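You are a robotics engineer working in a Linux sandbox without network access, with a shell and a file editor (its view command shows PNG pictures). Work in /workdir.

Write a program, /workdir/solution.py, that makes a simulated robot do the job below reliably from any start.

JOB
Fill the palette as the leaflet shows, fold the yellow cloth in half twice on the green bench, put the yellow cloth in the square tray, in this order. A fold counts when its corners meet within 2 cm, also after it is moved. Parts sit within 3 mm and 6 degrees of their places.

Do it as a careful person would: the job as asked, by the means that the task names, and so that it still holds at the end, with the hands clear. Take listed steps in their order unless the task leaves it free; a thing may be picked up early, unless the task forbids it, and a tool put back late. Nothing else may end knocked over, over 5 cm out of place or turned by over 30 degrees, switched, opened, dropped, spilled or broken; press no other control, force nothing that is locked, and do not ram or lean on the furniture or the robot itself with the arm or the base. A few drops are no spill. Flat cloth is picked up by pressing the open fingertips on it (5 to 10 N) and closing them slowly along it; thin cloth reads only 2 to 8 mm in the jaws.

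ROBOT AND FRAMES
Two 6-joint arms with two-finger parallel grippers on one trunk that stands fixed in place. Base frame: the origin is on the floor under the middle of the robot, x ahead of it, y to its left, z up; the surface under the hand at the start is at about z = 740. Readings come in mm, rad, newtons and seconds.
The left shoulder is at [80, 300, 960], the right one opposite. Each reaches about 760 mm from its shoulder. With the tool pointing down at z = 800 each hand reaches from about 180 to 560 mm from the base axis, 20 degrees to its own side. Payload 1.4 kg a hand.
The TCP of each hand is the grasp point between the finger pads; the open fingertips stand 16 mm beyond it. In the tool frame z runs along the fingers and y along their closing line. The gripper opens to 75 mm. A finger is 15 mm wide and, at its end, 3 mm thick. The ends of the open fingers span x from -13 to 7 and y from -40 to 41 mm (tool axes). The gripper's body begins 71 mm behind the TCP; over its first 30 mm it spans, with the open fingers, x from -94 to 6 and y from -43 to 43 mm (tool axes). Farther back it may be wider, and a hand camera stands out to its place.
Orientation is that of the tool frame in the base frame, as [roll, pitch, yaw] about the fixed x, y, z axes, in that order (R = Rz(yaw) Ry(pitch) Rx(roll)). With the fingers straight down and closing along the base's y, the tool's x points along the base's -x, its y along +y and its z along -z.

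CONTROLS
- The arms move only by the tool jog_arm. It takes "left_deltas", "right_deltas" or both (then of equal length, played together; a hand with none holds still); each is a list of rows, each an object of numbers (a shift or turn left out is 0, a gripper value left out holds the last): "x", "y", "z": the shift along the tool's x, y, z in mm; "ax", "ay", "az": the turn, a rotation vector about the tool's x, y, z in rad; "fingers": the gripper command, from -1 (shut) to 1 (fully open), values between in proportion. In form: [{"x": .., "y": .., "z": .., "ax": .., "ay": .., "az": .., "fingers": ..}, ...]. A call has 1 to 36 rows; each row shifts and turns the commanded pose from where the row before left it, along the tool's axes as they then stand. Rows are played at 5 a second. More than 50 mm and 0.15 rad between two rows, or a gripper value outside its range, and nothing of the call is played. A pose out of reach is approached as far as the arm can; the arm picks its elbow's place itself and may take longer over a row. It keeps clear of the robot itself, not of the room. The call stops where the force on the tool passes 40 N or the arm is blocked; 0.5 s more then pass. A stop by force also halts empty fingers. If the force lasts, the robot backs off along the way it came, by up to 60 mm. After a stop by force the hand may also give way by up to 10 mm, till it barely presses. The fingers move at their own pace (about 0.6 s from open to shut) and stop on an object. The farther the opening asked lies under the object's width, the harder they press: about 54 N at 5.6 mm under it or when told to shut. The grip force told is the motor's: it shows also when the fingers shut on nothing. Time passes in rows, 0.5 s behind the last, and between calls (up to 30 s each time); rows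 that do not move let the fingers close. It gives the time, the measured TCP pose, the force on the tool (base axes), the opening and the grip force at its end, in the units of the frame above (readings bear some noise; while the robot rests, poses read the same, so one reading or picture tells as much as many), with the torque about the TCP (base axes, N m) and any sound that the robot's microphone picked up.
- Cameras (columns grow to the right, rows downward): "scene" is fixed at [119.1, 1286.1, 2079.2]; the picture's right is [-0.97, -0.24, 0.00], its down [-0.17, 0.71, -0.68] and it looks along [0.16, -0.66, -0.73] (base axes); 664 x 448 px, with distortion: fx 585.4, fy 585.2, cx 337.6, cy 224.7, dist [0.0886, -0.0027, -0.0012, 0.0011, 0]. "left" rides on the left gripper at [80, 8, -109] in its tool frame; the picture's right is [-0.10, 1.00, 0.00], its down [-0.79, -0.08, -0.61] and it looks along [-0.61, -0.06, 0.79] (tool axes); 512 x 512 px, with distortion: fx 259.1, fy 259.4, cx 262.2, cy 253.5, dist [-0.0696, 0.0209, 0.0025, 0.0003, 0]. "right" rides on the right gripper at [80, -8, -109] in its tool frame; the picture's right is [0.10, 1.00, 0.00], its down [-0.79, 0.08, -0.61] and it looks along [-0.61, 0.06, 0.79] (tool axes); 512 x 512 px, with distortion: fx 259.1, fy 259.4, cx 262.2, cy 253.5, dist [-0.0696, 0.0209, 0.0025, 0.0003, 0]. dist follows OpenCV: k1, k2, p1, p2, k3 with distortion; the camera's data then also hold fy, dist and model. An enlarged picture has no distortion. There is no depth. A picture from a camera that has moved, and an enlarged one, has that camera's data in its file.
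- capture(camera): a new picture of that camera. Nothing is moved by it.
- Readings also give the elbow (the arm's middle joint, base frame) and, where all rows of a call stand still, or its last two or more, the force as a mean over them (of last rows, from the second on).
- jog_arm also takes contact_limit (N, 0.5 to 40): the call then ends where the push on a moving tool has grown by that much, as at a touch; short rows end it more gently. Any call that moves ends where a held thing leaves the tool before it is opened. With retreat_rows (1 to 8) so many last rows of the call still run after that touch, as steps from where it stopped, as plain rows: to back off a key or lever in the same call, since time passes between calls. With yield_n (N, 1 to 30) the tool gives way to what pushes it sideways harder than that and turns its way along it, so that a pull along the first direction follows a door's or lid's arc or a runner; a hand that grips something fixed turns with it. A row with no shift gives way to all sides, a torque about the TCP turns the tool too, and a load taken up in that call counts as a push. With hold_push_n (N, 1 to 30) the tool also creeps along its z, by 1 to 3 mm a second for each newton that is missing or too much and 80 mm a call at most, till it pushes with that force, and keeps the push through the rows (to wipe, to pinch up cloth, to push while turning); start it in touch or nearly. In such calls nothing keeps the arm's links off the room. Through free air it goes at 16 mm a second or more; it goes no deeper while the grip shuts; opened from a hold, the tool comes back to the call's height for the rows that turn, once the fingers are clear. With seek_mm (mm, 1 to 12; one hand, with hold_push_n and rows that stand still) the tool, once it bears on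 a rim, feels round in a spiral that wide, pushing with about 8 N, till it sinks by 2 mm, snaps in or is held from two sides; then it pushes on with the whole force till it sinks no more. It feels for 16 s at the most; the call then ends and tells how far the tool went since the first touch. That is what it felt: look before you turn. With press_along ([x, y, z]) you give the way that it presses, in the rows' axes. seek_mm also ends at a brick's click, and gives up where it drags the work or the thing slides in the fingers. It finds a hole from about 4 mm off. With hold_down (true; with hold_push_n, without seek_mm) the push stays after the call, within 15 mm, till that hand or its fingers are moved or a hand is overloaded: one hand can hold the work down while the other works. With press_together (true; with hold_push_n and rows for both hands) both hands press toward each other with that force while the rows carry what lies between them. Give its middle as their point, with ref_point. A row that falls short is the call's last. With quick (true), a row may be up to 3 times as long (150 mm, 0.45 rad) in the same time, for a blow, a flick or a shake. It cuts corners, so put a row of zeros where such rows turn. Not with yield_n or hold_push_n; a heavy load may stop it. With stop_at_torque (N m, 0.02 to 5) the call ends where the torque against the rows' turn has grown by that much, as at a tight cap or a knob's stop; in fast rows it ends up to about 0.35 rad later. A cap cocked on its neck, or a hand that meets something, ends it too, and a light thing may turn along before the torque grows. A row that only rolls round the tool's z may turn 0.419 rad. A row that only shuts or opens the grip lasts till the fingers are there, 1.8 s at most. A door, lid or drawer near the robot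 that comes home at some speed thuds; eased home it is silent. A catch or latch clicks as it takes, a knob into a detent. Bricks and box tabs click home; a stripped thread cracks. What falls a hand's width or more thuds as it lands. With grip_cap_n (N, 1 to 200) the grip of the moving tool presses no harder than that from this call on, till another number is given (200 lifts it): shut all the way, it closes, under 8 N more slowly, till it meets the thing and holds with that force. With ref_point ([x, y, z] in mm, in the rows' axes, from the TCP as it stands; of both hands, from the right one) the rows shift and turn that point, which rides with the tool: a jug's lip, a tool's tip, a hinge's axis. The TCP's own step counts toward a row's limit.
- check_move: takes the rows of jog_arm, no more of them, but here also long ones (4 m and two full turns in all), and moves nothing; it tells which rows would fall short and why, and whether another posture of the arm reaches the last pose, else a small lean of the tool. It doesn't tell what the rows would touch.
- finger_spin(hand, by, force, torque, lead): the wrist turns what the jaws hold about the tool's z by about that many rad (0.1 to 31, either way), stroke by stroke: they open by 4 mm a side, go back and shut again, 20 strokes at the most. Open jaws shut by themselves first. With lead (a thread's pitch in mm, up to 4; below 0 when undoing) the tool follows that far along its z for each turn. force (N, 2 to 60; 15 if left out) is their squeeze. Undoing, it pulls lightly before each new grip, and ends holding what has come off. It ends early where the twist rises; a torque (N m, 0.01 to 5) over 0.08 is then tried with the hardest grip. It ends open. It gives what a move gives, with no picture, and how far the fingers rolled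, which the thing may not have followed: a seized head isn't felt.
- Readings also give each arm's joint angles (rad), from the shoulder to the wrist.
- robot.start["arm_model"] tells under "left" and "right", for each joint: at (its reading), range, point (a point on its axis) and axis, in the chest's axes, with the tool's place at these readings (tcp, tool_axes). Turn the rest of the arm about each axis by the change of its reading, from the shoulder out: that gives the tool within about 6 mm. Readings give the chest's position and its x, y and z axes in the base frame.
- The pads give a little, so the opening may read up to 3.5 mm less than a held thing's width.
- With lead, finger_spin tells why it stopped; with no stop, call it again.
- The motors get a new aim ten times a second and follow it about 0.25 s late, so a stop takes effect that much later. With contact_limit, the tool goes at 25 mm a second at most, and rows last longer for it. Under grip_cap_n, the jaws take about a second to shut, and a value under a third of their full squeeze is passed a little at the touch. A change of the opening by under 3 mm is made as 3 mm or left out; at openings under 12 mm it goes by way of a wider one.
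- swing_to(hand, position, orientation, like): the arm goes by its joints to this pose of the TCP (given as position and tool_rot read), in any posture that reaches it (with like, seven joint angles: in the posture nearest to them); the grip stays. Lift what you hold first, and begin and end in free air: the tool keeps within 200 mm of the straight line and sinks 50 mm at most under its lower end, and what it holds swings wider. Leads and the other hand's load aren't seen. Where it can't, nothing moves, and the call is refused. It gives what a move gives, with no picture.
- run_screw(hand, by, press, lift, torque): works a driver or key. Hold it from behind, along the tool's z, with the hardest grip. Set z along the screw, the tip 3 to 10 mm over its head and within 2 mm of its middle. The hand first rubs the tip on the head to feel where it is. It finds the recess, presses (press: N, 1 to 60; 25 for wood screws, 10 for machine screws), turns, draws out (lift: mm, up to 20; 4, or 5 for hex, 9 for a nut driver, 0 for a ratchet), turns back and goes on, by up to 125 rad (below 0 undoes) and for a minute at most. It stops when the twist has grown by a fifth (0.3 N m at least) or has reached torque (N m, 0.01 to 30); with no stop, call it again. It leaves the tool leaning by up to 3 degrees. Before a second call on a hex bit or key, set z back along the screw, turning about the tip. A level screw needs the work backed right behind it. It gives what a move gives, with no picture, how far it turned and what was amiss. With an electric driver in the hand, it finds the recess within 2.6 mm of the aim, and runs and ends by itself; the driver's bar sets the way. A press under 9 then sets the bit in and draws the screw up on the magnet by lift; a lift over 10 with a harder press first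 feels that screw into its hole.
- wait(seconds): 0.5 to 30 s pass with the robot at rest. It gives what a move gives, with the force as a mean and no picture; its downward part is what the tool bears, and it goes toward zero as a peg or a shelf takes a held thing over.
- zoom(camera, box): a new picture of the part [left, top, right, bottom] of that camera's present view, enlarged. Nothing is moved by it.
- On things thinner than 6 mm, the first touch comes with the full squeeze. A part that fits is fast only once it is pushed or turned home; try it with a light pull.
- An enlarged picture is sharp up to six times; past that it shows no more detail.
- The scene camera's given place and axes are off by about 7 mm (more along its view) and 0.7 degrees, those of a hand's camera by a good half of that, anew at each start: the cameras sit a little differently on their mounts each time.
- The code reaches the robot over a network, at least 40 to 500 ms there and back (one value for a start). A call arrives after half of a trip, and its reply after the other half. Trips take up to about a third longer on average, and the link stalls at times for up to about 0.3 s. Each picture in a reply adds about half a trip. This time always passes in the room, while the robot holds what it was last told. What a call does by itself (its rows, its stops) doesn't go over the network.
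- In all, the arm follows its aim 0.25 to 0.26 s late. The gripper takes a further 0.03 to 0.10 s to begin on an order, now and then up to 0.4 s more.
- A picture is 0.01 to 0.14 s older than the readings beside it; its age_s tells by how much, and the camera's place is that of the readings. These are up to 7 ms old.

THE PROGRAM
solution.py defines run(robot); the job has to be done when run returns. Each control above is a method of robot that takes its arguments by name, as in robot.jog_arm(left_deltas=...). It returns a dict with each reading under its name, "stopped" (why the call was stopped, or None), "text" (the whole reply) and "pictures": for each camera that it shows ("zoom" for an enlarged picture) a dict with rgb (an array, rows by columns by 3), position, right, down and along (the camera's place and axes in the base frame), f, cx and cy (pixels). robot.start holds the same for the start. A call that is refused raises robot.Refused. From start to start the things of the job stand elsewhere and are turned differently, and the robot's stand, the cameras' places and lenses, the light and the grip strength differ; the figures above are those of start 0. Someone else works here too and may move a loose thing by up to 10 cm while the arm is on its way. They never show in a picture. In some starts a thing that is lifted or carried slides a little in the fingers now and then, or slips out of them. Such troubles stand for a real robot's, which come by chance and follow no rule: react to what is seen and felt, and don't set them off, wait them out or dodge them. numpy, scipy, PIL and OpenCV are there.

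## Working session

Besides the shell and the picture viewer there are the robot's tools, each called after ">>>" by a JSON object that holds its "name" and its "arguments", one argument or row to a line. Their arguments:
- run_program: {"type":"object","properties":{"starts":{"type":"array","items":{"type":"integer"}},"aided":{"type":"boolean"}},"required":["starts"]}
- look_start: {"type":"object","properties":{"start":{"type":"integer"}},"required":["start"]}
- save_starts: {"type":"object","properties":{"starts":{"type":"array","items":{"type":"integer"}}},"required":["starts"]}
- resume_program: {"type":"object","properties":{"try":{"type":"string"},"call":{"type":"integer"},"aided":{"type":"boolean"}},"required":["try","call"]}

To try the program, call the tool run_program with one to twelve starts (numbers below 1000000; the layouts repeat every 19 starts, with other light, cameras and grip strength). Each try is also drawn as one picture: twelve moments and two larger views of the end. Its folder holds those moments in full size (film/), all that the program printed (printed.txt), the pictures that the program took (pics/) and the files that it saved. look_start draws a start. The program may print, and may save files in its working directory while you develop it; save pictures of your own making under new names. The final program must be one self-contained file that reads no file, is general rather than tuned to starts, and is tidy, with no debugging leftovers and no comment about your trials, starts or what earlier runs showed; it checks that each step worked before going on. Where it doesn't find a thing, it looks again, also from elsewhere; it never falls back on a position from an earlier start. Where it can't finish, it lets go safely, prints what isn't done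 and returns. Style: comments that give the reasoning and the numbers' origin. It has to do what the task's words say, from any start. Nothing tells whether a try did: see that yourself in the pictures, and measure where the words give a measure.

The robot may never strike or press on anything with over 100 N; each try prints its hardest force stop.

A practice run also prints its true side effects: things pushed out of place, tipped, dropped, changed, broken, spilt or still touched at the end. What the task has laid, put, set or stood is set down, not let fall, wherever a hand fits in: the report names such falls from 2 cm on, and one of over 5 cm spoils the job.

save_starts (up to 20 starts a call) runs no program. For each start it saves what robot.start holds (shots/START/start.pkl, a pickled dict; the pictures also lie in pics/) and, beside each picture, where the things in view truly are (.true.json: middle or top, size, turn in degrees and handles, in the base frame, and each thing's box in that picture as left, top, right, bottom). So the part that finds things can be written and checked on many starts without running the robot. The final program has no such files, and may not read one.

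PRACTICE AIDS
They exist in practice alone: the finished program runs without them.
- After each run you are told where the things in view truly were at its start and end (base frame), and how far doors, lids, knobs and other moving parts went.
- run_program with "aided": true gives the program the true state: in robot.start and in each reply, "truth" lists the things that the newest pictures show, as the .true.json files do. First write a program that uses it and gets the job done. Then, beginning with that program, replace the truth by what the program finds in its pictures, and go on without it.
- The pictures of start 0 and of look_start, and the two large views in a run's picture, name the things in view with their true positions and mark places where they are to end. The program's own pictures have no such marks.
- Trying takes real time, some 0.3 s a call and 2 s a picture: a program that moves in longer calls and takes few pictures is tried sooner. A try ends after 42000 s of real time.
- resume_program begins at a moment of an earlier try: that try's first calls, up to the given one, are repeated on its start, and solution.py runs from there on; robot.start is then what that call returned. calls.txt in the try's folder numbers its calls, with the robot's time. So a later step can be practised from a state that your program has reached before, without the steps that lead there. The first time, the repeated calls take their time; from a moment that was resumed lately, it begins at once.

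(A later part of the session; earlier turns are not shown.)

```bash
cd /workdir && cat > exp/f1.py <<'E'
import re,glob,numpy as np
np.set_printoptions(precision=1,suppress=True,linewidth=200)
nums=lambda s:[float(x) for x in re.findall(r'-?\d+\.?\d*',s)]
R=[]
for d in sorted(glob.glob('/workdir/runs/0[56]*_start*')):
    if int(d.split('/')[-1][:3]) not in (58,59,60,63): continue
    L=open(d+'/notes.txt').read().split('\n'); n=0
    for i,l in enumerate(L):
        if l.startswith('  near L1') and 'sight right' in L[i+2] and 'None' not in L[i+1]+L[i+2]:
            e=next((k for k in L[i:i+16] if k.startswith('fold1 ')),None) or ([k for k in L[i:i+16] if k.startswith('   swept')]+[None])[1 if sum(k.startswith('   swept') for k in L[i:i+16])>1 else -1]
            if not e or '|' not in e: continue
            g=lambda s:np.array([nums(x) for x in re.findall(r'\[(.*?)\]',s)[:4]])
            N,E=g(l),g(e); pin=[k for k in L[:i] if k.startswith('  pinch')][-2:]; pin={k.split()[1]:k for k in pin}; hl=[k for k in L[:i] if k.startswith('  half')][-1]
            row=[]
            for side,(s,lo,er) in enumerate(((L[i+1],N[0],E[1]),(L[i+2],N[2],E[3]))):
                tip,a,b=[np.array(nums(x)) for x in re.findall(r'\[([^\[\]]*?)\]',s)[:3]]
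                row.append((tip[:2]-lo[:2],np.array([a[0],b[1]])-lo[:2],lo[2]-741,er))
            R.append((d[-12:],n,row,hl)); n+=1
for name,n,row,hl in R: print(name,n,*['tip %s edge %s z %d -> %s |'%r for r in row],hl)
for first in (True,False):
    X=np.array([[*r[0],*r[1],r[2],*r[3]] for _,n,row,_ in R if (n==0)==first for r in row]); print(len(X),'mean',X.mean(0),'sd',X.std(0)); print(np.corrcoef(X.T)[5:].round(2).tolist())
E
python3 exp/f1.py
```

```text
/058_start10 0 tip [2.5 3.7] edge [-7.1 15.2] z 19 -> [ 15.  11. -13.] | tip [1.6 1.7] edge [-2.4  3.5] z 0 -> [-4. 13.  2.] |   half 129 132 [24, 27]
/058_start14 0 tip [-2.4 -6.6] edge [-2.9  2.1] z 9 -> [0. 2. 2.] | tip [-1.7  1.7] edge [-6.1 -2.6] z 5 -> [-8. 20. -1.] |   half 131 129 [24, 31]
/058_start19 0 tip [-2.5 -4.1] edge [-6.5  1.6] z 8 -> [1. 4. 9.] | tip [-1.2  1.1] edge [-1.5  2.5] z 2 -> [-3.  8. -1.] |   half 130 130 [26, 28]
s/058_start2 0 tip [-5.4 -6.1] edge [-5.  -0.3] z 11 -> [5. 5. 3.] | tip [0.2 1.7] edge [ 0.2 -1.2] z 4 -> [ 1. 17. -3.] |   half 130 129 [26, 30]
/058_start21 0 tip [-6.8 -7.7] edge [-3.5  4.3] z 15 -> [6. 5. 8.] | tip [1.8 0.4] edge [-1.6  0.6] z 0 -> [-1.  8.  1.] |   half 129 130 [27, 28]
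/058_start25 0 tip [ 0.  -0.8] edge [-1.2  3.1] z 0 -> [-2.  8.  1.] | tip [-0.2  4.1] edge [1.6 0.5] z 5 -> [-17.  12.  -3.] |   half 129 129 [26, 29]
/058_start28 0 tip [ 0. -2.] edge [0.5 3.8] z 4 -> [1. 7. 1.] | tip [-0.1  1.8] edge [-2.   3.1] z 0 -> [ 1. 13.  2.] |   half 131 130 [27, 27]
/058_start38 0 tip [-2.9 -4.4] edge [-11.1   3.3] z 14 -> [-1.  1.  3.] | tip [0.7 1.1] edge [-0.2  2.1] z 1 -> [-5.  8. -1.] |   half 132 131 [25, 26]
/058_start44 0 tip [ 1.2 -1.3] edge [1.2 3.6] z 0 -> [5. 6. 1.] | tip [-0.5  2.5] edge [0.  1.8] z 1 -> [ 1. 15.  1.] |   half 130 130 [26, 28]
/058_start47 0 tip [-2.2 -0.7] edge [-10.7  14.4] z 18 -> [0. 0. 2.] | tip [0.8 3.2] edge [-3.9  6.7] z 0 -> [-1.  8.  2.] |   half 130 129 [26, 29]
s/058_start6 0 tip [-0.9 -1.4] edge [-1.3  2.5] z 0 -> [3. 6. 1.] | tip [1.  3.4] edge [-0.4  3.3] z 0 -> [-1. 17.  2.] |   half 129 128 [26, 31]
s/058_start9 0 tip [-0.9  6.4] edge [-15.8  15.8] z 19 -> [0. 7. 2.] | tip [1.5 1.5] edge [0.7 2.2] z 0 -> [-4.  9.  1.] |   half 131 131 [25, 28]
/059_start10 0 tip [ 1.6 -0.6] edge [-7.1  9.1] z 17 -> [ 11.  10. -14.] | tip [2.3 1.4] edge [ 1.2 -0.4] z 0 -> [11. 16. 28.] |   half 133 131 [25, 26]
/059_start14 0 tip [-3.4 -6.6] edge [-8.4  1.9] z 12 -> [3. 8. 3.] | tip [0.2 0.3] edge [-1.1  0.6] z 0 -> [1. 9. 2.] |   half 126 129 [26, 29]
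/059_start19 0 tip [-1.7 -2.1] edge [-11.5   5.7] z 14 -> [2. 6. 1.] | tip [-0.9  2.2] edge [-4.   4.3] z 2 -> [ 5. 15. 11.] |   half 132 130 [26, 29]
s/059_start2 0 tip [-6.1 -6.7] edge [-6.3  6.4] z 18 -> [3. 1. 9.] | tip [2.2 0.8] edge [0.7 2.4] z 1 -> [-3. 17.  1.] |   half 130 130 [25, 29]
/059_start21 0 tip [-4.5 -5.9] edge [-4.6  0.3] z 11 -> [9. 0. 7.] | tip [1.7 1.3] edge [-2.3  1. ] z 1 -> [-1.  8.  2.] |   half 130 131 [25, 28]
/059_start25 0 tip [-0.8 -0.9] edge [1.3 6.1] z 0 -> [1. 4. 1.] | tip [-1.4  3.5] edge [-2.4  3.6] z 7 -> [0. 4. 0.] |   half 130 130 [26, 28]
/059_start28 0 tip [-0.1  0.1] edge [-9.8 13.3] z 19 -> [5. 6. 3.] | tip [-0.3  0.8] edge [-2.   2.5] z 0 -> [4. 6. 2.] |   half 129 130 [26, 28]
/059_start38 0 tip [ 1.7 -2.7] edge [-0.2  1.2] z 0 -> [2. 3. 2.] | tip [1.2 1.2] edge [-2.3  2.9] z 0 -> [3. 4. 1.] |   half 132 131 [26, 25]
/059_start44 0 tip [0.4 0.2] edge [2.1 5.7] z 0 -> [ -5. -16.   0.] | tip [0.7 0.9] edge [-2.7  4.1] z 2 -> [ 5. 22. 13.] |   half 130 131 [25, 27]
/059_start47 0 tip [-2.9 -1.7] edge [-12.1  11.1] z 18 -> [0. 5. 2.] | tip [0.4 3.2] edge [0.1 2.9] z 0 -> [4. 9. 3.] |   half 131 131 [27, 26]
s/059_start6 0 tip [-3.6 -2.8] edge [-6.2  2.7] z 9 -> [-2.  0.  2.] | tip [0.5 4.3] edge [1.7 1.3] z 4 -> [4. 1. 2.] |   half 130 130 [27, 28]
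s/059_start9 0 tip [-3.8 -2. ] edge [-9.6  9.8] z 17 -> [2. 3. 0.] | tip [0.2 2.8] edge [-1.8  3.5] z 0 -> [-4. 34.  0.] |   half 117 119 [27, 50]
/060_start10 0 tip [-3.  14.3] edge [-26.   20.1] z 0 -> [-18.  14.   9.] | tip [0.4 1.3] edge [-1.2 -1.4] z 5 -> [24.  7.  0.] |   half 130 130 [25, 29]
/060_start14 0 tip [-3.7 -9.3] edge [-21.2  -7.9] z 13 -> [47.  0. -9.] | tip [ 0.6 -0.1] edge [-1.   0.5] z 0 -> [ 5. 15.  2.] |   half 129 130 [25, 28]
/060_start14 1 tip [-3. -7.] edge [-7.7 -1.3] z 10 -> [-3.  3.  3.] | tip [ 0.3 -0.4] edge [-2.4 -2.3] z 0 -> [20.  4.  2.] |   half 130 128 [29, 29]
/060_start19 0 tip [-2.3 -4.5] edge [-5.  4.] z 6 -> [4. 4. 3.] | tip [-0.5  2.4] edge [-4.3  5. ] z 1 -> [-3.  5.  0.] |   half 132 130 [26, 28]
/060_start19 1 tip [ 0.3 -3.3] edge [-1.  -7.9] z 0 -> [  6. -13.   2.] | tip [-0.2 -2.1] edge [ -6.5 -11.1] z 9 -> [  3. -12.   3.] |   half 128 129 [26, 31]
s/060_start2 0 tip [-2.6 -3.2] edge [-11.6  14. ] z 20 -> [5. 4. 1.] | tip [2.3 0.9] edge [ 2.9 -2. ] z 0 -> [ 1. 18.  2.] |   half 131 131 [25, 28]
s/060_start2 1 tip [-0.2 -2.3] edge [ 0.4 -3. ] z 0 -> [ 2. -6.  3.] | tip [-1.5  2.8] edge [ 1.2 -4.4] z 10 -> [7. 8. 3.] |   half 129 130 [30, 24]
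/060_start21 0 tip [-5.9 -7.1] edge [-8.5 -1.4] z 13 -> [ 5.  2. -1.] | tip [0.6 1.9] edge [ 1.9 -0.3] z 5 -> [ 0.  8. -1.] |   half 131 130 [25, 28]
/060_start21 1 tip [-0.6 -1.2] edge [-5.2 -2.6] z 0 -> [-8. -1.  2.] | tip [ 0.9 -0.3] edge [-0.6 -3.1] z 2 -> [-25.   8.   8.] |   half 125 129 [26, 29]
/060_start21 2 tip [-1.1 -2.5] edge [-5.3 -0.3] z 2 -> [5. 3. 2.] | tip [1.6 0. ] edge [-2.6 -1.7] z 2 -> [-2. 10.  8.] |   half 130 130 [26, 27]
/060_start25 0 tip [ 0.3 -0.1] edge [-1.7 -0.9] z 0 -> [ 2. -4.  3.] | tip [-0.7  3.5] edge [-1.3  1.1] z 6 -> [ 2. 18. -1.] |   half 130 132 [24, 25]
/060_start25 1 tip [-3.6 -6.3] edge [-10.2  12.6] z 20 -> [-1. -3.  1.] | tip [0.2 2.7] edge [-4.1  4.3] z 1 -> [-1.  9.  4.] |   half 129 129 [25, 31]
/060_start28 0 tip [ 1.6 -1.7] edge [1.4 2.6] z 0 -> [3. 5. 2.] | tip [-0.1  1.7] edge [0.  1.9] z 0 -> [4. 5. 2.] |   half 130 129 [27, 28]
/060_start28 1 tip [ 1.1 -1.2] edge [-2.5  0.1] z 0 -> [ 6.  1. 17.] | tip [-3.4  3. ] edge [-9.2  3.2] z 7 -> [-9.  8. -3.] |   half 131 131 [24, 28]
/060_start38 0 tip [-1.7 -5. ] edge [-5.2  2.9] z 10 -> [-4.  2.  2.] | tip [0.3 1.1] edge [0.  1.3] z 1 -> [3. 3. 2.] |   half 132 131 [25, 27]
/060_start38 1 tip [ 1.2 -2.3] edge [ 2.9 -0.6] z 0 -> [19.  1.  2.] | tip [-0.1  2.5] edge [ 0.4 -1.1] z 5 -> [ 1. 14. -1.] |   half 131 131 [26, 27]
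/060_start44 0 tip [ 0.1 -1.8] edge [2.  2.9] z 2 -> [3. 1. 1.] | tip [-2.1  3.5] edge [-2.3  1.7] z 5 -> [0. 6. 0.] |   half 130 130 [25, 29]
/060_start44 1 tip [ 6.2 12.5] edge [-7.6 23.1] z 0 -> [33. 10.  1.] | tip [-4.   5.5] edge [-1.7  3.2] z 9 -> [ 1. 10. -2.] |   half 131 131 [25, 27]
/060_start47 0 tip [-0.4  2.8] edge [-12.6  12.8] z 19 -> [1. 5. 5.] | tip [0.1 3.4] edge [-2.5  6. ] z 0 -> [1. 8. 2.] |   half 133 131 [25, 27]
s/060_start6 0 tip [-0.1 -0.6] edge [0.8 5.6] z 0 -> [3. 0. 2.] | tip [1.7 2.8] edge [0.1 5.4] z 0 -> [ 1. 10. 10.] |   half 130 131 [26, 27]
s/060_start6 1 tip [-1.5 -1.9] edge [-9.1 -8.5] z 0 -> [ 14. -11.  -2.] | tip [-5.7  9. ] edge [-0.7  0.7] z 17 -> [-26.  32.  -5.] |   half 128 128 [27, 31]
s/060_start9 0 tip [-1.9  0.7] edge [-10.1  11.2] z 17 -> [ 3. -1.  8.] | tip [1.1 0.9] edge [0.2 0.3] z 0 -> [ 2. 15.  2.] |   half 129 129 [27, 29]
s/060_start9 1 tip [-4.  -2.4] edge [-11.9  12.9] z 22 -> [5. 7. 3.] | tip [-1.8  4. ] edge [-2.   1.2] z 8 -> [28.  2. -4.] |   half 130 130 [26, 28]
/063_start10 0 tip [-2.2 -6.2] edge [-2.8  8.2] z 14 -> [ 9.  9. -2.] | tip [2.6 0.9] edge [1.7 0.9] z 0 -> [-1.  4.  1.] |   half 131 129 [27, 29]
/063_start10 1 tip [6.9 3.6] edge [-1.2 17.4] z 2 -> [-25. -16.   0.] | tip [1.4 0.9] edge [ 1.  -1.9] z 5 -> [-5.  8. 17.] |   half 127 133 [25, 22]
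/063_start14 0 tip [-3.9 -6.2] edge [-11.1   0.8] z 14 -> [ 5. 11.  7.] | tip [ 0.7 -0.4] edge [-0.9 -3.9] z 1 -> [ 8. 14.  2.] |   half 127 130 [24, 30]
/063_start19 0 tip [-2.3 -5.2] edge [-6.6  0.9] z 9 -> [ 2.  2. 10.] | tip [-1.3  2. ] edge [-2.5  3.2] z 1 -> [-1.  7.  1.] |   half 131 130 [26, 28]
/063_start19 1 tip [-3.9 -6.7] edge [0.6 3.3] z 10 -> [ 8.  2. -1.] | tip [-4.9  3.8] edge [-4.9 -0.6] z 11 -> [-14.  24.  -2.] |   half 129 130 [27, 28]
s/063_start2 0 tip [-5.1 -6.1] edge [-6.4  0.1] z 13 -> [5. 4. 3.] | tip [ 2.2 -0.2] edge [ 0.9 -1.5] z 0 -> [18.  9.  2.] |   half 131 131 [24, 29]
s/063_start2 1 tip [-0.9 -0.7] edge [2.5 9.4] z 2 -> [3. 4. 5.] | tip [-0.2  1.1] edge [ 2.7 -5.1] z 8 -> [-14.  12.  -1.] |   half 127 130 [24, 30]
s/063_start2 2 tip [-0.9 -2.4] edge [-5.8 -2.9] z 0 -> [ 1. -3.  2.] | tip [-13.9   2.5] edge [-19.5 -21.7] z 28 -> [  8. -13.   7.] |   half 125 130 [31, 22]
/063_start21 0 tip [-1.   5.5] edge [-17.   15.7] z 21 -> [ 5. 10.  5.] | tip [1.8 0.3] edge [ 0.2 -0.5] z 0 -> [-7.  9.  0.] |   half 131 130 [24, 29]
/063_start21 1 tip [-2.  -4.1] edge [-3.4  2.5] z 4 -> [1. 0. 3.] | tip [0.  1.7] edge [ 4.4 -2.8] z 4 -> [15. 11. 21.] |   half 129 129 [25, 31]
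/063_start21 2 tip [-1.9 -0.7] edge [-12.6   2.1] z 13 -> [-6. -5. -8.] | tip [0.  1.1] edge [ 1.5 -4.2] z 5 -> [14.  9. 26.] |   half 122 129 [25, 31]
/063_start25 0 tip [ 0.2 -0.9] edge [-3.   1.1] z 0 -> [4. 4. 1.] | tip [1.4 2.8] edge [3.2 1.2] z 3 -> [-1.  5.  0.] |   half 130 129 [26, 29]
/063_start25 1 tip [0.3 7. ] edge [-12.6  24.9] z 22 -> [ 23.  11. -17.] | tip [-1.2  4.9] edge [-3.   1.4] z 7 -> [-1.  9. -3.] |   half 128 129 [24, 31]
/063_start28 0 tip [ 1.5 -0.7] edge [0.6 4.2] z 0 -> [4. 6. 1.] | tip [0.6 1.5] edge [-0.4  3. ] z 0 -> [2. 6. 2.] |   half 132 130 [26, 28]
/063_start28 1 tip [ 1.4 -2.1] edge [-3.4 -2.5] z 0 -> [21.  7.  1.] | tip [-13.6  10.8] edge [-10.8 -18.1] z 30 -> [-5.  5. -1.] |   half 129 130 [26, 28]
/063_start38 0 tip [-2.5 -4.7] edge [-9.8  3.3] z 14 -> [ 5.  6. -6.] | tip [0.3 1.2] edge [-1.8  2.5] z 1 -> [-4.  7. -2.] |   half 132 130 [26, 28]
/063_start38 1 tip [ 1.2 -4.9] edge [ 0.1 -2.1] z 2 -> [-3. -5.  1.] | tip [-3.   4.7] edge [-2.2  1.7] z 9 -> [ 7. -1.  2.] |   half 129 130 [25, 28]
/063_start38 2 tip [-0.2 -2.2] edge [-7.4  6.4] z 15 -> [ 2. -3.  9.] | tip [ 0.9 -0.8] edge [-1.4 -3.3] z 0 -> [-1. 14.  3.] |   half 130 130 [26, 27]
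/063_start44 0 tip [-0.8 -1.9] edge [0.  3.3] z 4 -> [-2. -7.  1.] | tip [-0.7  1.8] edge [-1.2  0.1] z 0 -> [ 2. 14.  2.] |   half 130 131 [25, 28]
/063_start44 1 tip [-0.3 -1.7] edge [-2.2 -1.5] z 0 -> [19.  0.  2.] | tip [-1.4  3.4] edge [-2.2 -0.8] z 5 -> [2. 2. 2.] |   half 129 129 [26, 30]
/063_start47 0 tip [-1.8 -0.1] edge [-11.6  12.3] z 18 -> [2. 5. 2.] | tip [0.9 3.1] edge [-0.6  3.8] z 0 -> [0. 6. 2.] |   half 130 131 [27, 26]
s/063_start6 0 tip [-0.8 -1. ] edge [2.  5.4] z 2 -> [7. 8. 3.] | tip [1.3 3.7] edge [-0.9  4.9] z 0 -> [0. 7. 2.] |   half 130 130 [25, 29]
s/063_start6 1 tip [-0.8 -0.9] edge [-9.  -2.1] z 0 -> [3. 2. 1.] | tip [0.3 2. ] edge [-6.   2.9] z 3 -> [-1. 11.  1.] |   half 128 129 [29, 28]
s/063_start9 0 tip [-2.  8.] edge [-15.6  17. ] z 20 -> [5. 9. 1.] | tip [0.4 0.8] edge [-1.4  3.8] z 0 -> [0. 8. 2.] |   half 130 129 [28, 28]
s/063_start9 1 tip [-4.1 -5.1] edge [-19.2   7.8] z 7 -> [ 1.  4. -2.] | tip [0.7 0.8] edge [-4.7  0.8] z 0 -> [-1.  9.  4.] |   half 127 131 [22, 29]
96 mean [-0.6 -0.  -3.7  3.8  5.7  2.2  7.3  2. ] sd [2.1 3.7 5.4 4.8 6.9 7.1 6.4 4.7]
[[-0.1, -0.4, -0.17, -0.2, 0.25, 1.0, -0.11, -0.13], [0.3, 0.38, 0.1, -0.09, -0.23, -0.11, 1.0, 0.07], [-0.12, 0.01, -0.0, 0.02, -0.1, -0.13, 0.07, 1.0]]
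48 mean [-1.2  0.5 -4.3  0.5  6.6  2.6  3.8  2.5] sd [ 3.5  4.2  5.3  8.2  7.6 12.3  9.   6.8]
[[0.13, 0.01, -0.05, 0.12, -0.12, 1.0, -0.16, 0.05], [-0.05, 0.44, 0.23, 0.18, 0.07, -0.16, 1.0, -0.04], [0.16, -0.19, 0.36, -0.29, -0.25, 0.05, -0.04, 1.0]]
```

```bash
cd /workdir && cp -r src src_063 && wc -l src/*.py && cat src/70_fold.py
```

```text
   364 src/10_base.py
   163 src/20_view.py
   247 src/30_calib.py
   262 src/35_bench.py
   228 src/40_pans.py
   338 src/45_fill.py
    50 src/50_tray.py
   247 src/60_clothsee.py
   767 src/70_fold.py
    66 src/90_run.py
  2732 total


# ------------------------------------------------------------------ spreading and folding the cloth

PRESS = 7.0   # N, within the 5 to 10 that flat cloth needs
BEYOND = 6.0  # the outer finger stands on the bench this far beyond the cloth, and ploughs its rim into the jaws
ASIDE = 25.0  # an edge is held this far from its corner
FLAP = 33.0   # so much cloth lies ahead of the jaws once it has unrolled from them and is stroked flat
STAGGER = 2.5  # the top layer is laid this far to the left, for in the second fold it has the shorter way
BITE = 36.0   # the jaws' opening at a rim
# How to plough: the jaws' opening, how far beyond the rim the outer finger stands, the rim's thickness, the push.
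# A fold that four layers round stands higher, and lifts a finger that isn't pressed down hard.
RIM, FOLD = (BITE, BEYOND, 2.0, PRESS + 2), (58.0, 12.0, 2.3, 17.0)
ONE_LAYER = 2.85  # a loop of one layer reads 1.6 to 2.8 mm in the jaws
PATIENCE = 50  # steps, of which undoing and redoing both folds takes about eight; after that a fold is left as it comes
RIGHTMOST = 42.0  # with the cloth's middle at this y, the upright left hand still reaches its right edge
ROOM = 38.0   # between cloth and palette: the cloth lands up to 15 mm off, and a border that touches is rucked up
PARTINGS = np.array([level(angle) for angle in np.pi / 2 + 0.15 * np.arange(-8, 9)])
# More lean toward the other hand, and lean away from the robot.
EASINGS = sorted(((lean, out) for lean in np.arange(-5, 8) / 10 for out in np.arange(10) / 10), key=lambda easing: abs(easing[0]) + easing[1])


def extents(arm, T):
    """How far a hand, its wrist and its shoulder reach toward the other arm's side, for each of the PARTINGS."""
    wrist = apply(arm.read_of(T), -WRIST_TO_TCP)
    along = arm.side * np.vstack([apply(T, hand_points(42)), wrist, arm.base]) @ PARTINGS.T
    along[-2] -= 75  # with a gap of 35 mm, the wrists stay 10 mm farther apart than the robot demands
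    return -along.min(0)


class Hold:
    """Where the fingertips are to stand at an end of the cloth, and along which heading the jaws close there."""

    def __init__(self, end, turn=0.0, aside=13.0):
        """At a flat corner they plough the edge that leaves its diagonal at `turn`; anything else they take from both sides."""
        self.end = end
        self.lean, self.floor = 0.0, BENCH  # the hand's lean, and the fingertips' height as read on the bench
        self.inset = np.zeros(3)            # from the outline's end to the corner that is meant
        self.steps, self.lead = (0, 0, 0), None  # for each pinch that is tried
        self.leeway = 0.2 if end.flat else 0.9   # by how much the jaws may be turned
        if end.flat:
            self.opening, self.aside, self.across, self.along = BITE, ASIDE, heading(end.inward) - turn, level(heading(end.inward) + turn)
        else:
            self.opening, self.aside, self.across, self.along = 44.0, aside, heading(end.inward) + np.pi / 2, end.inward
        self.tips = end.point + self.along * self.aside + level(self.across) * (self.opening / 2 - BEYOND) * end.flat

    def on_top(self, corner, spare):
        """Makes it a hold on the top layer alone, with `spare` room at the rim for jaws that close askew.

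        The outer finger first passes too high for any rim, and then lower each time: what it meets first lies on top.
        """
        self.inset, self.steps, self.lead = at_height(corner - self.end.point, 0), (-1.5, -0.5, 0.5, 1.5, 3.0), 2.0
        self.tips = self.tips + self.inset + self.along * spare + UP * self.end.height
        self.opening, self.leeway = self.opening + 2 * spare, self.leeway + spare / 10
        return self

    def moved_by(self, view):
        """How far from its place a picture from close by shows the end; None if it isn't there."""
        end = self.end
        # From afar, an end that stands high shows some way off along its length.
        # And the other hand's pinch may have dragged it by 40 mm.
        found = (outermost(view, end.point + end.inward * by + UP * end.height, -end.inward, reach) for by, reach in ((0, 32), (26, 32), (-26, 32), (0, 60)))
        last = next((point for point in found if point is not None), None)
        if last is not None and not end.flat:
            places = yellow_near(view, last, 36) - last
            aside = places[places @ end.inward < 17] @ level(self.across)
            last = last + level(self.across) * (aside.min() + aside.max()) / 2
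            self.opening = np.clip(np.ptp(aside) + 14, 34, 56)
        return None if last is None else at_height(last - end.point, 0)


class Folder:
    """Spreads the cloth between palette and tray, folds it twice and lays it in the tray."""

    def __init__(self, rig, palette):
        self.rig, self.palette, self.chance = rig, palette, np.random.default_rng(0)
        self.bench = self.cloth = None
        self.tray = self.tray_home = self.tray_aside = None
        self.place = None    # the middle of the spread cloth
        self.spot = None     # where to look for the cloth
        self.hem = None      # the x of the folded cloth's near edge
        self.line = None     # the y midway between the hands that hold it
        self.holds = {}
        self.used = []       # places where the jaws have just let go of the cloth
        self.missed = []     # and where they found nothing to take
        self.far_next = False
        self.folded = False  # well or not
        self.steps = 0
        self.rounds = 0      # of spreading, since the last fold
        self.tries = [0, 0]  # at the first fold and at the second
        self.top_corner = None
        self.stroked = False  # whether that has been stroked out since the second fold
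        self.gap = None      # between the corners, as last seen

    # ---- making room

    def look_round(self):
        self.bench = survey(self.rig, self.palette)
        self.tray = find_tray(self.bench.views)
        note('tray', self.tray[:3, 3], round(heading(self.tray[:3, 0]), 2), 'true', TRUTH['square tray']['centre'], TRUTH['square tray']['yaw'], 'log', len(LOG))  #dev

    def move_tray(self, goal, within, turn):
        """Slides the tray till it is seen to stand near a pose, for it may swivel in the jaws; tells whether it had to."""
        for slides in range(5):
            miss = inverse(goal) @ self.tray
            left_over = wrap(4 * heading(miss[:3, 0])) / 4
            if norm(miss[:3, 3]) < within and abs(left_over) < turn:
                return slides > 0
            self.rig.move(self.rig.left, above(self.rig.left), parked(self.rig.left))
            note('slide to', goal[:3, 3], round(heading(goal[:3, 0]), 2))  #dev
            try:
                slide_tray(self.rig, self.bench, self.tray, pose(goal[:3, 3], rot_z(-left_over) @ self.tray[:3, :3]))
            except Disturbed:
                note('TROUBLE slide', traceback.format_exc()[-200:])  #dev
                self.put_down()
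            self.look_round()
        raise Disturbed("the tray doesn't go where it is wanted")

    def plan_room(self):
        """Chooses where the cloth is to lie, and where the tray is to stand meanwhile, to the right of it."""
        self.look_round()
        bench, points = self.bench, Bench.grid.points(BENCH)
        x, y = points[..., 0], points[..., 1]
        self.hem = max(bench.near + 42, 295)  # nearer than that, a hand's camera meets the robot
        board = ndimage.binary_opening(bench.wood & (self.out_from_tray(points) > 25) & (bench.to_cloth > 12), iterations=4)
        by_palette, by_board = (y[thing & (x > 240) & (x < self.hem + SIDE) & (y > 0)].min(initial=400) - SIDE / 2 for thing in (bench.palette, board))
        # Each hand has to reach the other one's side of the cloth; for that, its edge may lie on the thin board.
        middle = np.clip(min(by_palette - ROOM + 4, by_board - 10), RIGHTMOST, 65)
        # Where the leaflet stands close, the open cloth has to lie nearer than the folded one.
        far = bench.far[abs(y[:, 0] - middle) < SIDE / 2].min()
        self.spot = self.place = np.array([np.clip(far - SIDE - 10, max(bench.near + 35, 245), self.hem) + SIDE / 2, middle, BENCH])
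        # The tray's middle stays 50 mm from the bench's end, which pictures show up to 15 mm too far out.
        aside = max(bench.right_end + 65, min(middle - SIDE / 2 - 75 - TRAY_HALF, self.tray[1, 3]))
        self.tray_home, self.tray_aside = self.tray, pose([self.hem + 86, aside, TRAY_FLOOR])
        note('room', self.place, 'end', round(bench.right_end))  #dev

    def out_from_tray(self, points):
        """How far points lie outside the tray's walls."""
        return np.abs(apply(inverse(self.tray), points)[..., :2]).max(-1) - TRAY_HALF

    def floor_at(self, point):
        return TRAY_FLOOR if self.out_from_tray(point) < 0 else BENCH

    # ---- taking hold

    def ways_to(self, arm, hold):
        """The poses, each with its cost, in which the fingers come down on a hold beside the palette and the tray."""
        ways = []
        for turn in np.linspace(-hold.leeway, hold.leeway, 2 * round(hold.leeway / 0.3) + 1):
            for cost, T in stances(self.bench, arm, hold.tips, hold.across + turn):
                fingers = apply(T, finger_points(hold.opening))
                on_palette = within(*apply(inverse(self.palette), fingers).T[:2], np.add(PALETTE_HALF, 3))
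                on_wall = abs(self.out_from_tray(fingers) + TRAY_WALL / 2) < 8
                if not (on_palette | on_wall).any():
                    ways.append((cost + 0.9 * abs(turn), T))
        return ways

    def grips_for(self, holds):
        """The cheapest stances ({arm: pose}) for holds ({arm: Hold}) that leave a gap between the hands, or None."""
        arms, costs, poses = self.rig.arms, [], []
        tips = [holds[arm].tips if arm in holds else tips_of(arm.pose) for arm in arms]
        for arm in arms:
            # Each hand has to face the other one, or the edge between them twists.
            line = unit(tips[1] - tips[0]) * arm.side
            ways = [(cost, T) for cost, T in self.ways_to(arm, holds[arm]) if level(yaw_of(T)) @ line > -0.2] if arm in holds else [(0, arm.pose)]
            costs.append([cost for cost, _ in ways])
            poses.append([T for _, T in ways])
        if not all(poses):
            return None
        reach = [np.array([extents(arm, T) for T in each]) for arm, each in zip(arms, poses)]
        cost = np.add.outer(*costs)
        cost[(reach[0][:, None] + reach[1][None]).min(2) > -35] = np.inf
        best = np.unravel_index(cost.argmin(), cost.shape)
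        return {arm: each[index] for arm, each, index in zip(arms, poses, best) if arm in holds} if cost[best] < np.inf else None

    def is_fresh(self, point):
        return all(norm(point - other) > 25 for other in self.missed)

    def pairs(self):
        """Pairs of ends, the likeliest neighbouring corners first: (holds, 1 if the cloth lies on the robot's side of them, else -1)."""
        cloth, pairs = self.cloth, []
        ends = [end for end in cloth.ends() if self.is_fresh(end.point)]
        for left, right in ((a, b) for a in ends for b in ends if a.point[1] > b.point[1] + 60):
            line = right.point - left.point
            beyond = np.mean((cloth.points - left.point) @ np.cross(UP, line) > 0)
            # Neighbours are at most a side apart, and have most of the cloth on one side of their line.
            cost = 3.5 * max(0, min(beyond, 1 - beyond) - 0.2) + max(0, norm(line) - SIDE + 18) / 28 - norm(line) / 180
            cost += 1.2 * max(0, abs(heading(line) + np.pi / 2) - 0.4)
            # A pleat or twist that was held only falls out when the cloth hangs from its other ends.
            cost += sum(0.9 * any(norm(end.point - point) < 70 for point in self.used) - end.merit for end in (left, right))
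            cost += 0.2 * min(self.rounds, 3) * self.chance.normal()  # the same choice might lead to the same heap again
            way = 1 if beyond < 0.5 else -1
            # Laid down away from the robot, the cloth turns its untouched corners to the hands.
            pairs.append((cost - 0.25 * way, left, right, way))
        for _, left, right, way in sorted(pairs, key=lambda pair: pair[0])[:8]:
            for ends in product(left.forms(), right.forms()):
                yield {arm: Hold(end, arm.side * way * np.pi / 4) for arm, end in zip(self.rig.arms, ends)}, way

    def catch(self, arm, T, hold):
        """Pinches an end of the cloth, after a close look at it, till the jaws hold it."""
        rig = self.rig
        self.missed.append(hold.end.point)
        for step in hold.steps:
            rig.move(arm, above(arm, BENCH + 40, T), opening=hold.opening)
            moved = hold.moved_by(rig.look(arm, hold.end.point, 140))
            note('  sight', arm.name, hold.end.flat, hold.end.point, moved, 'true', min(own() - hold.end.point, key=norm), 'log', len(LOG) - 1)  #dev
            if moved is None:
                raise Disturbed("the cloth isn't where it was")
            hold.tips, hold.end.point = hold.tips + moved, hold.end.point + moved
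            T = (self.grips_for({arm: hold}) or {arm: eased(arm, shifted(T, moved))})[arm]
            if norm(rot_vector(T[:3, :3].T @ arm.pose[:3, :3])) > 0.2:
                rig.move(arm, above(arm, BENCH + 40, T))
            before = own()  #dev
            pinch(rig, arm, T, hold.opening, PRESS, T[:3, 1] * [1, 1, 0] * np.sign(T[:3, 1] @ level(hold.across)), step, hold.lead)
            slid, w0 = tips_of(arm.pose) - tips_of(T), arm.width  #dev
            # A finger that skids far takes the cloth along.
            hold.floor, aside = tips_of(arm.pose)[2], (tips_of(arm.pose) - hold.end.point - hold.inset) @ hold.along
            hold.aside = np.clip(aside, ASIDE - 3, ASIDE + 6) if hold.end.flat else aside
            rig.play({arm: [above(arm, BENCH + 22, arm.pose)]}, step=10)
            note('  pinch', arm.name, 'slid', slid, 'w', w0, arm.width, 'lean', round(np.arccos(-T[2, 2]), 2), 'yaw', round(yaw_of(T) / DEG), 'held', min(apply(inverse(arm.pose), own()), key=norm))  #dev
            if step: DEV_TOP(arm, step, hold, before)  #dev
            if arm.width > 0.7:
                hold.lean = np.arcsin(T[:3, 2] @ level(yaw_of(T)))
                self.holds[arm], self.folded = hold, False
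                self.missed.pop()
                return
            rig.fingers([arm], 30, 2)
            rig.move(arm, above(arm, BENCH + 40, arm.pose), step=15)
            hold.tips, hold.opening = hold.tips + (level(hold.across) if hold.end.flat else hold.end.inward) * 2, hold.opening + 4
        raise Disturbed("the jaws don't catch the cloth")

    def take(self, holds):
< truncated lines 245-539 >
...ew(self):
        """Takes the two upper corners of the doubled cloth as they were held for the fold."""
        holds = {}
        for arm in self.rig.arms:
            self.make_way(self.rig.other(arm))
            holds[arm] = self.top_hold(arm, -arm.side * np.pi / 4, 1.5)
        return self.hang_and_lay(-1) if self.take(holds) else self.fetch()

    def open_up(self):
        """Undoes both folds: takes the two upper corners, which are neighbours, by the edge between them, and lays the cloth out."""
        rig, (way, far) = self.rig, self.cloth.axes()
        left, right = rig.arms
        self.make_way(right)
        hold = self.top_hold(left, np.pi / 4, 4, 4)
        rig.move(left, above(left), parked(left))
        if not self.take({right: hold}):
            return self.fetch()
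        # Turned back along the diagonal, the top corner lays bare the next one. The hand leans away, to make room.
        site = tips_of(right.pose) - UP * 22
        rig.move(right, *[right.within_reach(on_tips(site + share * (far * 80 - way * 120) + UP * up, hand_down(yaw, lean)))
                          for share, up, yaw, lean in ((0.4, 60, 0.6, 0.45), (1, 50, 1.3, 0.85))], step=18)
        say('bared'); scene_at(rig, site + [60, -60, 0], 400)  #dev
        if not self.take({left: self.top_hold(left, np.pi / 4, 3, 4)}):
            raise Disturbed("the hand can't get at the cloth")
        self.lay_out(self.hang(self.place[0] - 100), 1)

    # ---- the second fold, and the tray

    def sideways(self, arm, tips, way, pitch=0.0, lean=0.0):
        """A hand's pose with the jaws closing along `way`, and pitched toward it; more, or leant outward, where the reach needs it."""
        for more, out in EASINGS:
            T = pitched(on_tips(tips, hand_down(heading(way) - np.pi / 2, lean + out)), way, pitch + arm.side * more)
            if more >= 0 and self.bench.allows(arm, T, BENCH + 33, 0.05, 24):
                return T
        raise Disturbed("a point is out of reach")

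    def ploughing(self, arm, rim, way, opening, beyond, lean):
        """The level stance from which a hand ploughs a rim; it is turned, and at last leant, where the reach needs it."""
        for more, turn in sorted(((more, turn) for more in np.arange(14) / 20 for turn in np.arange(-5, 5) / 10), key=lambda each: each[0] + 0.4 * abs(each[1])):
            closing = level(heading(way) + turn)
            T = on_tips(rim + closing * (opening / 2 - beyond - 4 * abs(turn)), hand_down(heading(closing) - np.pi / 2, lean + more))
            stroke = [pitched(shifted(T, closing * go + UP * up), -closing, tilt) for go, up, tilt in ((0, -8, 0.05), (0, 14, 0.05), (opening / 3, 0, 0.17))]
            if all(self.bench.allows(arm, each, BENCH + 10, 0.03, opening) for each in stroke):
                return T
        raise Disturbed("the cloth's rim is out of reach")

    def plough(self, arm, corner, along, way, least, manner=RIM, lean=0.0):
        """Takes all layers at the cloth's right edge, `along` it from a corner, till the jaws read `least`; `way` points into the cloth.

        Gives the corner's place, on the flat cloth, from the line that the jaws hold.
        """
        rig, (bite, beyond, thickness, force) = self.rig, manner
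        for opening in bite + np.array([0, 4, 8]):
            rig.move(arm, above(arm, BENCH + 45, self.ploughing(arm, corner + along, way, opening, beyond, lean)), opening=opening)
            view = rig.look(arm, corner + along, 200)
            # Far from the corner, only the rim counts.
            corner = outermost(view, corner, -unit(way + unit(along)), 65) if norm(along) < 50 else corner
            rim = None if corner is None else outermost(view, corner + along, -way, 40, 8)
            if rim is None:
                raise Disturbed("the cloth isn't where it was")
            corner = at_height(corner, BENCH)
            corner = corner + way * ((rim - corner) @ way)
            note('  rim', arm.name, 'corner', corner, 'log', len(LOG) - 1); before = own()  #dev
            T = self.ploughing(arm, corner + along, way, opening, beyond, lean)
            # The cloth stays with the inner finger from where that comes down.
            down = pinch(rig, arm, T, opening, force, level(yaw_of(T) + np.pi / 2), thickness, 2.0)
            held = at_height(corner - tips_of(down) - down[:3, 1] * opening / 2, 0)
            note('  PLOUGH', arm.name, opening, 'w', arm.width, 'down', tips_of(down) - tips_of(T), 'slid', tips_of(arm.pose) - tips_of(down), 'lean', round(np.arccos(-T[2, 2]), 2), round(yaw_of(T), 2), (own() - before)[IDX].astype(int).tolist(), 'corner', held[:2], 'held', DEV_HELD(arm))  #dev
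            rig.play({arm: [above(arm, tips_of(arm.pose)[2] + 14, arm.pose)]}, step=10)
            if arm.width > least:
                return held
            self.let_go([arm])
        raise Disturbed("the jaws don't catch the cloth")

    def sight_corner(self, arm, guess, way, onward, reach):
        """Where a corner of the cloth would lie if it were flat, from its two edges; these run back from it against `way` and along `onward`."""
        view = self.rig.look(arm, guess + (onward - way) * 20, 230)
        tip = outermost(view, guess, unit(way - onward), reach)
        if tip is None:
            return None
        edges = [outermost(view, tip + along * 40, out, 35, 6) for along, out in ((-way, -onward), (onward, way))]
        note('   sight', arm.name, 'tip', tip, 'edges', edges, 'true', min(own(), key=lambda p: norm(p - tip) + p[2]), 'log', len(LOG) - 1)  #dev
        hem, side = (tip if edge is None else edge for edge in edges)
        return at_height(hem + way * ((side - hem) @ way), BENCH)

    def fold_again(self):
        """Turns the right half of the doubled cloth over onto the left half, like a page.

        The left hand takes the two corners: it can end with its fingers pointing back along the
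        page, which then slides out of them without a bend. The right hand takes the first fold's end.
        """
        rig, frame = self.rig, self.cloth.frame()
        left, right = rig.arms
        way, far = self.cloth.axes()
        TAG[0] = 'fold2'  #dev
        lower = frame[3] - way * 12  # outlines show too large, and the plough drags the cloth a little
        draw_back(rig)
        rig.move_both({left: [self.sideways(left, frame[0] + way * 60 + far * 30 + UP * 110, way)],
                       right: [self.sideways(right, frame[1] - way * 130 + UP * 110, way, 0, -0.3)]}, opening=40)
        corner = self.plough(left, frame[0], far * 26, way, 2.35)
        self.tries[1], self.stroked = self.tries[1] + 1, False
        starts = {left: at_height(tips_of(left.pose), BENCH)}
        rig.move(left, self.sideways(left, starts[left] + way * 8 + UP * 28, way, 0.15), step=12)
        report('  lifted'); note('   held', DEV_HELD(left)); rig.look(left, starts[left] + corner * 0.6, 130)  #dev
        # Pitched to the left, this hand makes room for the other one. It draws the fold's end along a little.
        rig.move(left, self.sideways(left, starts[left] + way * 30 + UP * 34, way, 0.68, 0.1), step=12)
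        self.plough(right, frame[1] + (way - far) * 20, -far * 20, way, 1.2, lean=-0.2)
        # The edge between the hands has 15 to 20 mm of slack. Pulled taut, it would fling them apart when one lets go.
        starts[right] = at_height(tips_of(right.pose), BENCH) + far * 15
        span = (starts[right] - tips_of(left.pose)) @ far
        # From the lower corners to each hand, once the page lies flat. Upper corners that fall a little short leave the lower ones in view.
        holds = {left: way * (corner @ way + 16) - far * (corner @ far - 3)}
        holds[right] = far * (holds[left] @ far + span) - way * 37
        # How each hand is pitched and leant, at the start and at the end.
        turns = {left: np.array([(0.68, 0.1), (0.8, 0.0)]), right: np.array([(-0.55, -0.2), (-0.7, 0.1)])}

        def over(short, up):
            """The hands' poses `short` of where the cloth in their jaws would end on the lower corners."""
            share = 1 - short / (SIDE - 64)
            return {arm: self.sideways(arm, start + share * (lower + holds[arm] - start) + UP * max(up, 26 * (arm is right)), way,
                                       *turns[arm][0] + share * (turns[arm][1] - turns[arm][0])) for arm, start in starts.items()}

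        def go(*stations, step=22):
            rig.move_both({arm: [over(*station)[arm] for station in stations] for arm in rig.arms}, step=step)
            if min(left.width, right.width) < 1:
                raise Disturbed("the cloth slipped out of a hand")

        go((210, 60), step=15)
        report('  up'); note('   held', DEV_HELD(left), 'span', round(span))  #dev
        # The fold rolls only one way, so the page stays slack till the lower corners have been seen.
        go((170, 88), (130, 96), (95, 88), (70, 80), (50, 62), (34, 46))
        seen = self.sight_corner(left, lower, way, far, 40)
        report('  close'); note('   lower', lower, 'seen', seen, 'holds', holds[left][:2], 'held', DEV_HELD(left))  #dev
        lower = lower if seen is None or norm(seen - lower) > 30 else seen
        go((14, 26), (0, 14), step=12)
        rig.settle({left: over(0, 14)[left]}, 2.5, 1)
        report('  over'); note('   tips', [tips_of(arm.pose) for arm in rig.arms], 'off', [tips_of(arm.pose) - tips_of(over(0, 14)[arm]) for arm in rig.arms]); rig.look(left, lower, 180)  #dev
        # The hind finger stands while the jaws open, and the fold's end unrolls ahead of it.
        T = right.within_reach(shifted(right.pose, right.pose[:3, 1] * 8))
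        right.aim = right.read
        rig.play({right: [T]}, step=8, opening=22)
        for by in (UP * 45 - way * 15, UP * 90 - way * 110):
            rig.play({right: [right.within_reach(shifted(T, by))]}, step=20)
        report('  right off')  #dev
        left.aim = left.read
        T = shifted(left.pose, -left.pose[:3, 1] * 7)
        rig.play({left: [left.within_reach(T)]}, step=7, opening=17)
        rig.play({left: [left.within_reach(shifted(T, way * go + UP * up)) for go, up in ((34, 12), (50, 50))]}, step=10)
        self.spot = lower + (far - way) * SIDE / 4
        say('fold2'); rig.look(left, lower, 180)  #dev
        rig.move(right, above(right), parked(right))
        iron(rig, self.bench, left, lower - way * 3 + far * 22, way)
        say('iron2')  #dev

    def put_in_tray(self):
        """Brings the tray up to the folded cloth, and draws the cloth over the wall by the middle of its last fold.

        The hand is pitched toward the cloth. That rolls the fold up into a stiff rod, which takes all layers along alike.
        """
        rig, arm, frame = self.rig, self.rig.left, self.cloth.frame()
        way, far = self.cloth.axes()
        TAG[0] = 'tray'  #dev
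        middle = (frame[0] + frame[1]) / 2
        goal = pose(at_height(middle - way * (TRAY_HALF + 32), TRAY_FLOOR), rot_z(heading(far)))
        goal[0, 3] = max(goal[0, 3], self.bench.near + TRAY_HALF - 15)
        self.move_tray(goal, 14, 0.1)
        rig.move_both({rig.right: [parked(rig.right)], arm: [self.sideways(arm, middle + way * 30 + UP * 110, way)]}, opening=40)
        along, pitch = VARIANT()  #dev
        self.plough(arm, frame[0], far * along, way, 2.0, FOLD)
        start = at_height(tips_of(arm.pose), BENCH)
        # The cloth trails 115 mm behind the jaws and unrolls 40 mm ahead of them, in a tray that is 208 mm wide inside.
        inside = at_height(self.tray[:3, 3] - way * 45 - start + far * ((start - middle) @ far), 0)
        self.spot = self.tray[:3, 3]
        for share, up in ((-0.03, 26), (0.03, 42), (0.12, 58), (0.3, 58), (0.45, 58), (0.62, 54), (0.8, 50), (0.92, 40), (1, 26)):
            rig.move(arm, self.sideways(arm, start + share * inside + UP * up, way, pitch), step=16)
            report('   drag %.2f' % share)  #dev
        self.let_go([arm], 26)
        say('tray')  #dev

    # ---- the steps

    def meets(self, what, gap, most):
        """Notes and tells how far apart corners are seen, and whether that will do."""
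        self.gap = gap
        print(f"{what}: the corners are {gap:.0f} mm apart." if gap < np.inf else f"{what}: no corner lies flat on top.")
        return gap < most or self.steps > PATIENCE

    def advance(self, stalled):
        """Looks at the cloth and does what comes next; tells whether it lies folded in the tray."""
        rig = self.rig
        TAG[0] = 'look'  #dev
        cloth = self.cloth = see_cloth(rig, self.spot)
        DEV_SEEN(self)  #dev
        self.holds, self.spot = {}, cloth.middle
        in_tray, sound = self.out_from_tray(cloth.middle) < 0, self.folded and not stalled
        # The job allows 20 mm, and the pictures show some less than there is. Every try leaves kinks,
        # so the next is less and less likely to be better.
        first, second = 18 + self.tries[0], min(16.5 + self.tries[1], 19.0)
        if sound and in_tray:
            TAG[0] = 'intray'  #dev
            if self.out_from_tray(cloth.frame()).max() < 12 and self.meets("In the tray", self.gap_at(rig.left), second + 1):
                return True
        elif sound and cloth.lies_as(SIDE / 2, SIDE / 2):
            TAG[0] = 'stack'  #dev
            if self.meets("Second fold", self.stack_gap(), second):
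                return self.put_in_tray()
        elif sound and cloth.lies_as(SIDE, SIDE / 2):
            TAG[0] = 'check1'  #dev
            if all(self.meets(f"First fold, {arm.name}", self.gap_at(arm, 1.25), first) for arm in rig.arms):
                return self.fold_again()
        TAG[0] = 'open' if self.folded else 'round%d' % self.rounds  #dev
        # Both hands have to reach a folded cloth in the tray, so the tray goes only just out of the way.
        aside = pose([self.tray_aside[0, 3], self.place[1] - SIDE / 2 - 40 - TRAY_HALF, TRAY_FLOOR]) if sound and in_tray else self.tray_aside
        if self.move_tray(aside, 22, 0.14):
            self.spot = self.tray[:3, 3] if in_tray else self.spot
            self.cloth = see_cloth(rig, self.spot)
        if sound and np.ptp(cloth.frame()[[0, 3], 1]) > 0.75 * SIDE:
            print("The fold is made anew.")
            self.fold_anew()
        elif sound:
            print("The cloth is opened up again.")
            self.open_up()
        elif in_tray or stalled:
            self.fetch()
        else:
            self.spread()

    def fold_into_tray(self):
        mishaps = 0  # in a row
        while self.steps < PATIENCE + 14:
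            self.steps += 1
            try:
                if self.advance(mishaps % 4 == 3):
                    return
                mishaps = 0
            except Disturbed as error:
                print(f"Looking again: {error}.")
                trouble(error)  #dev
                mishaps += 1
                self.put_down()
        raise GiveUp("the cloth doesn't come to lie folded in the tray")
```

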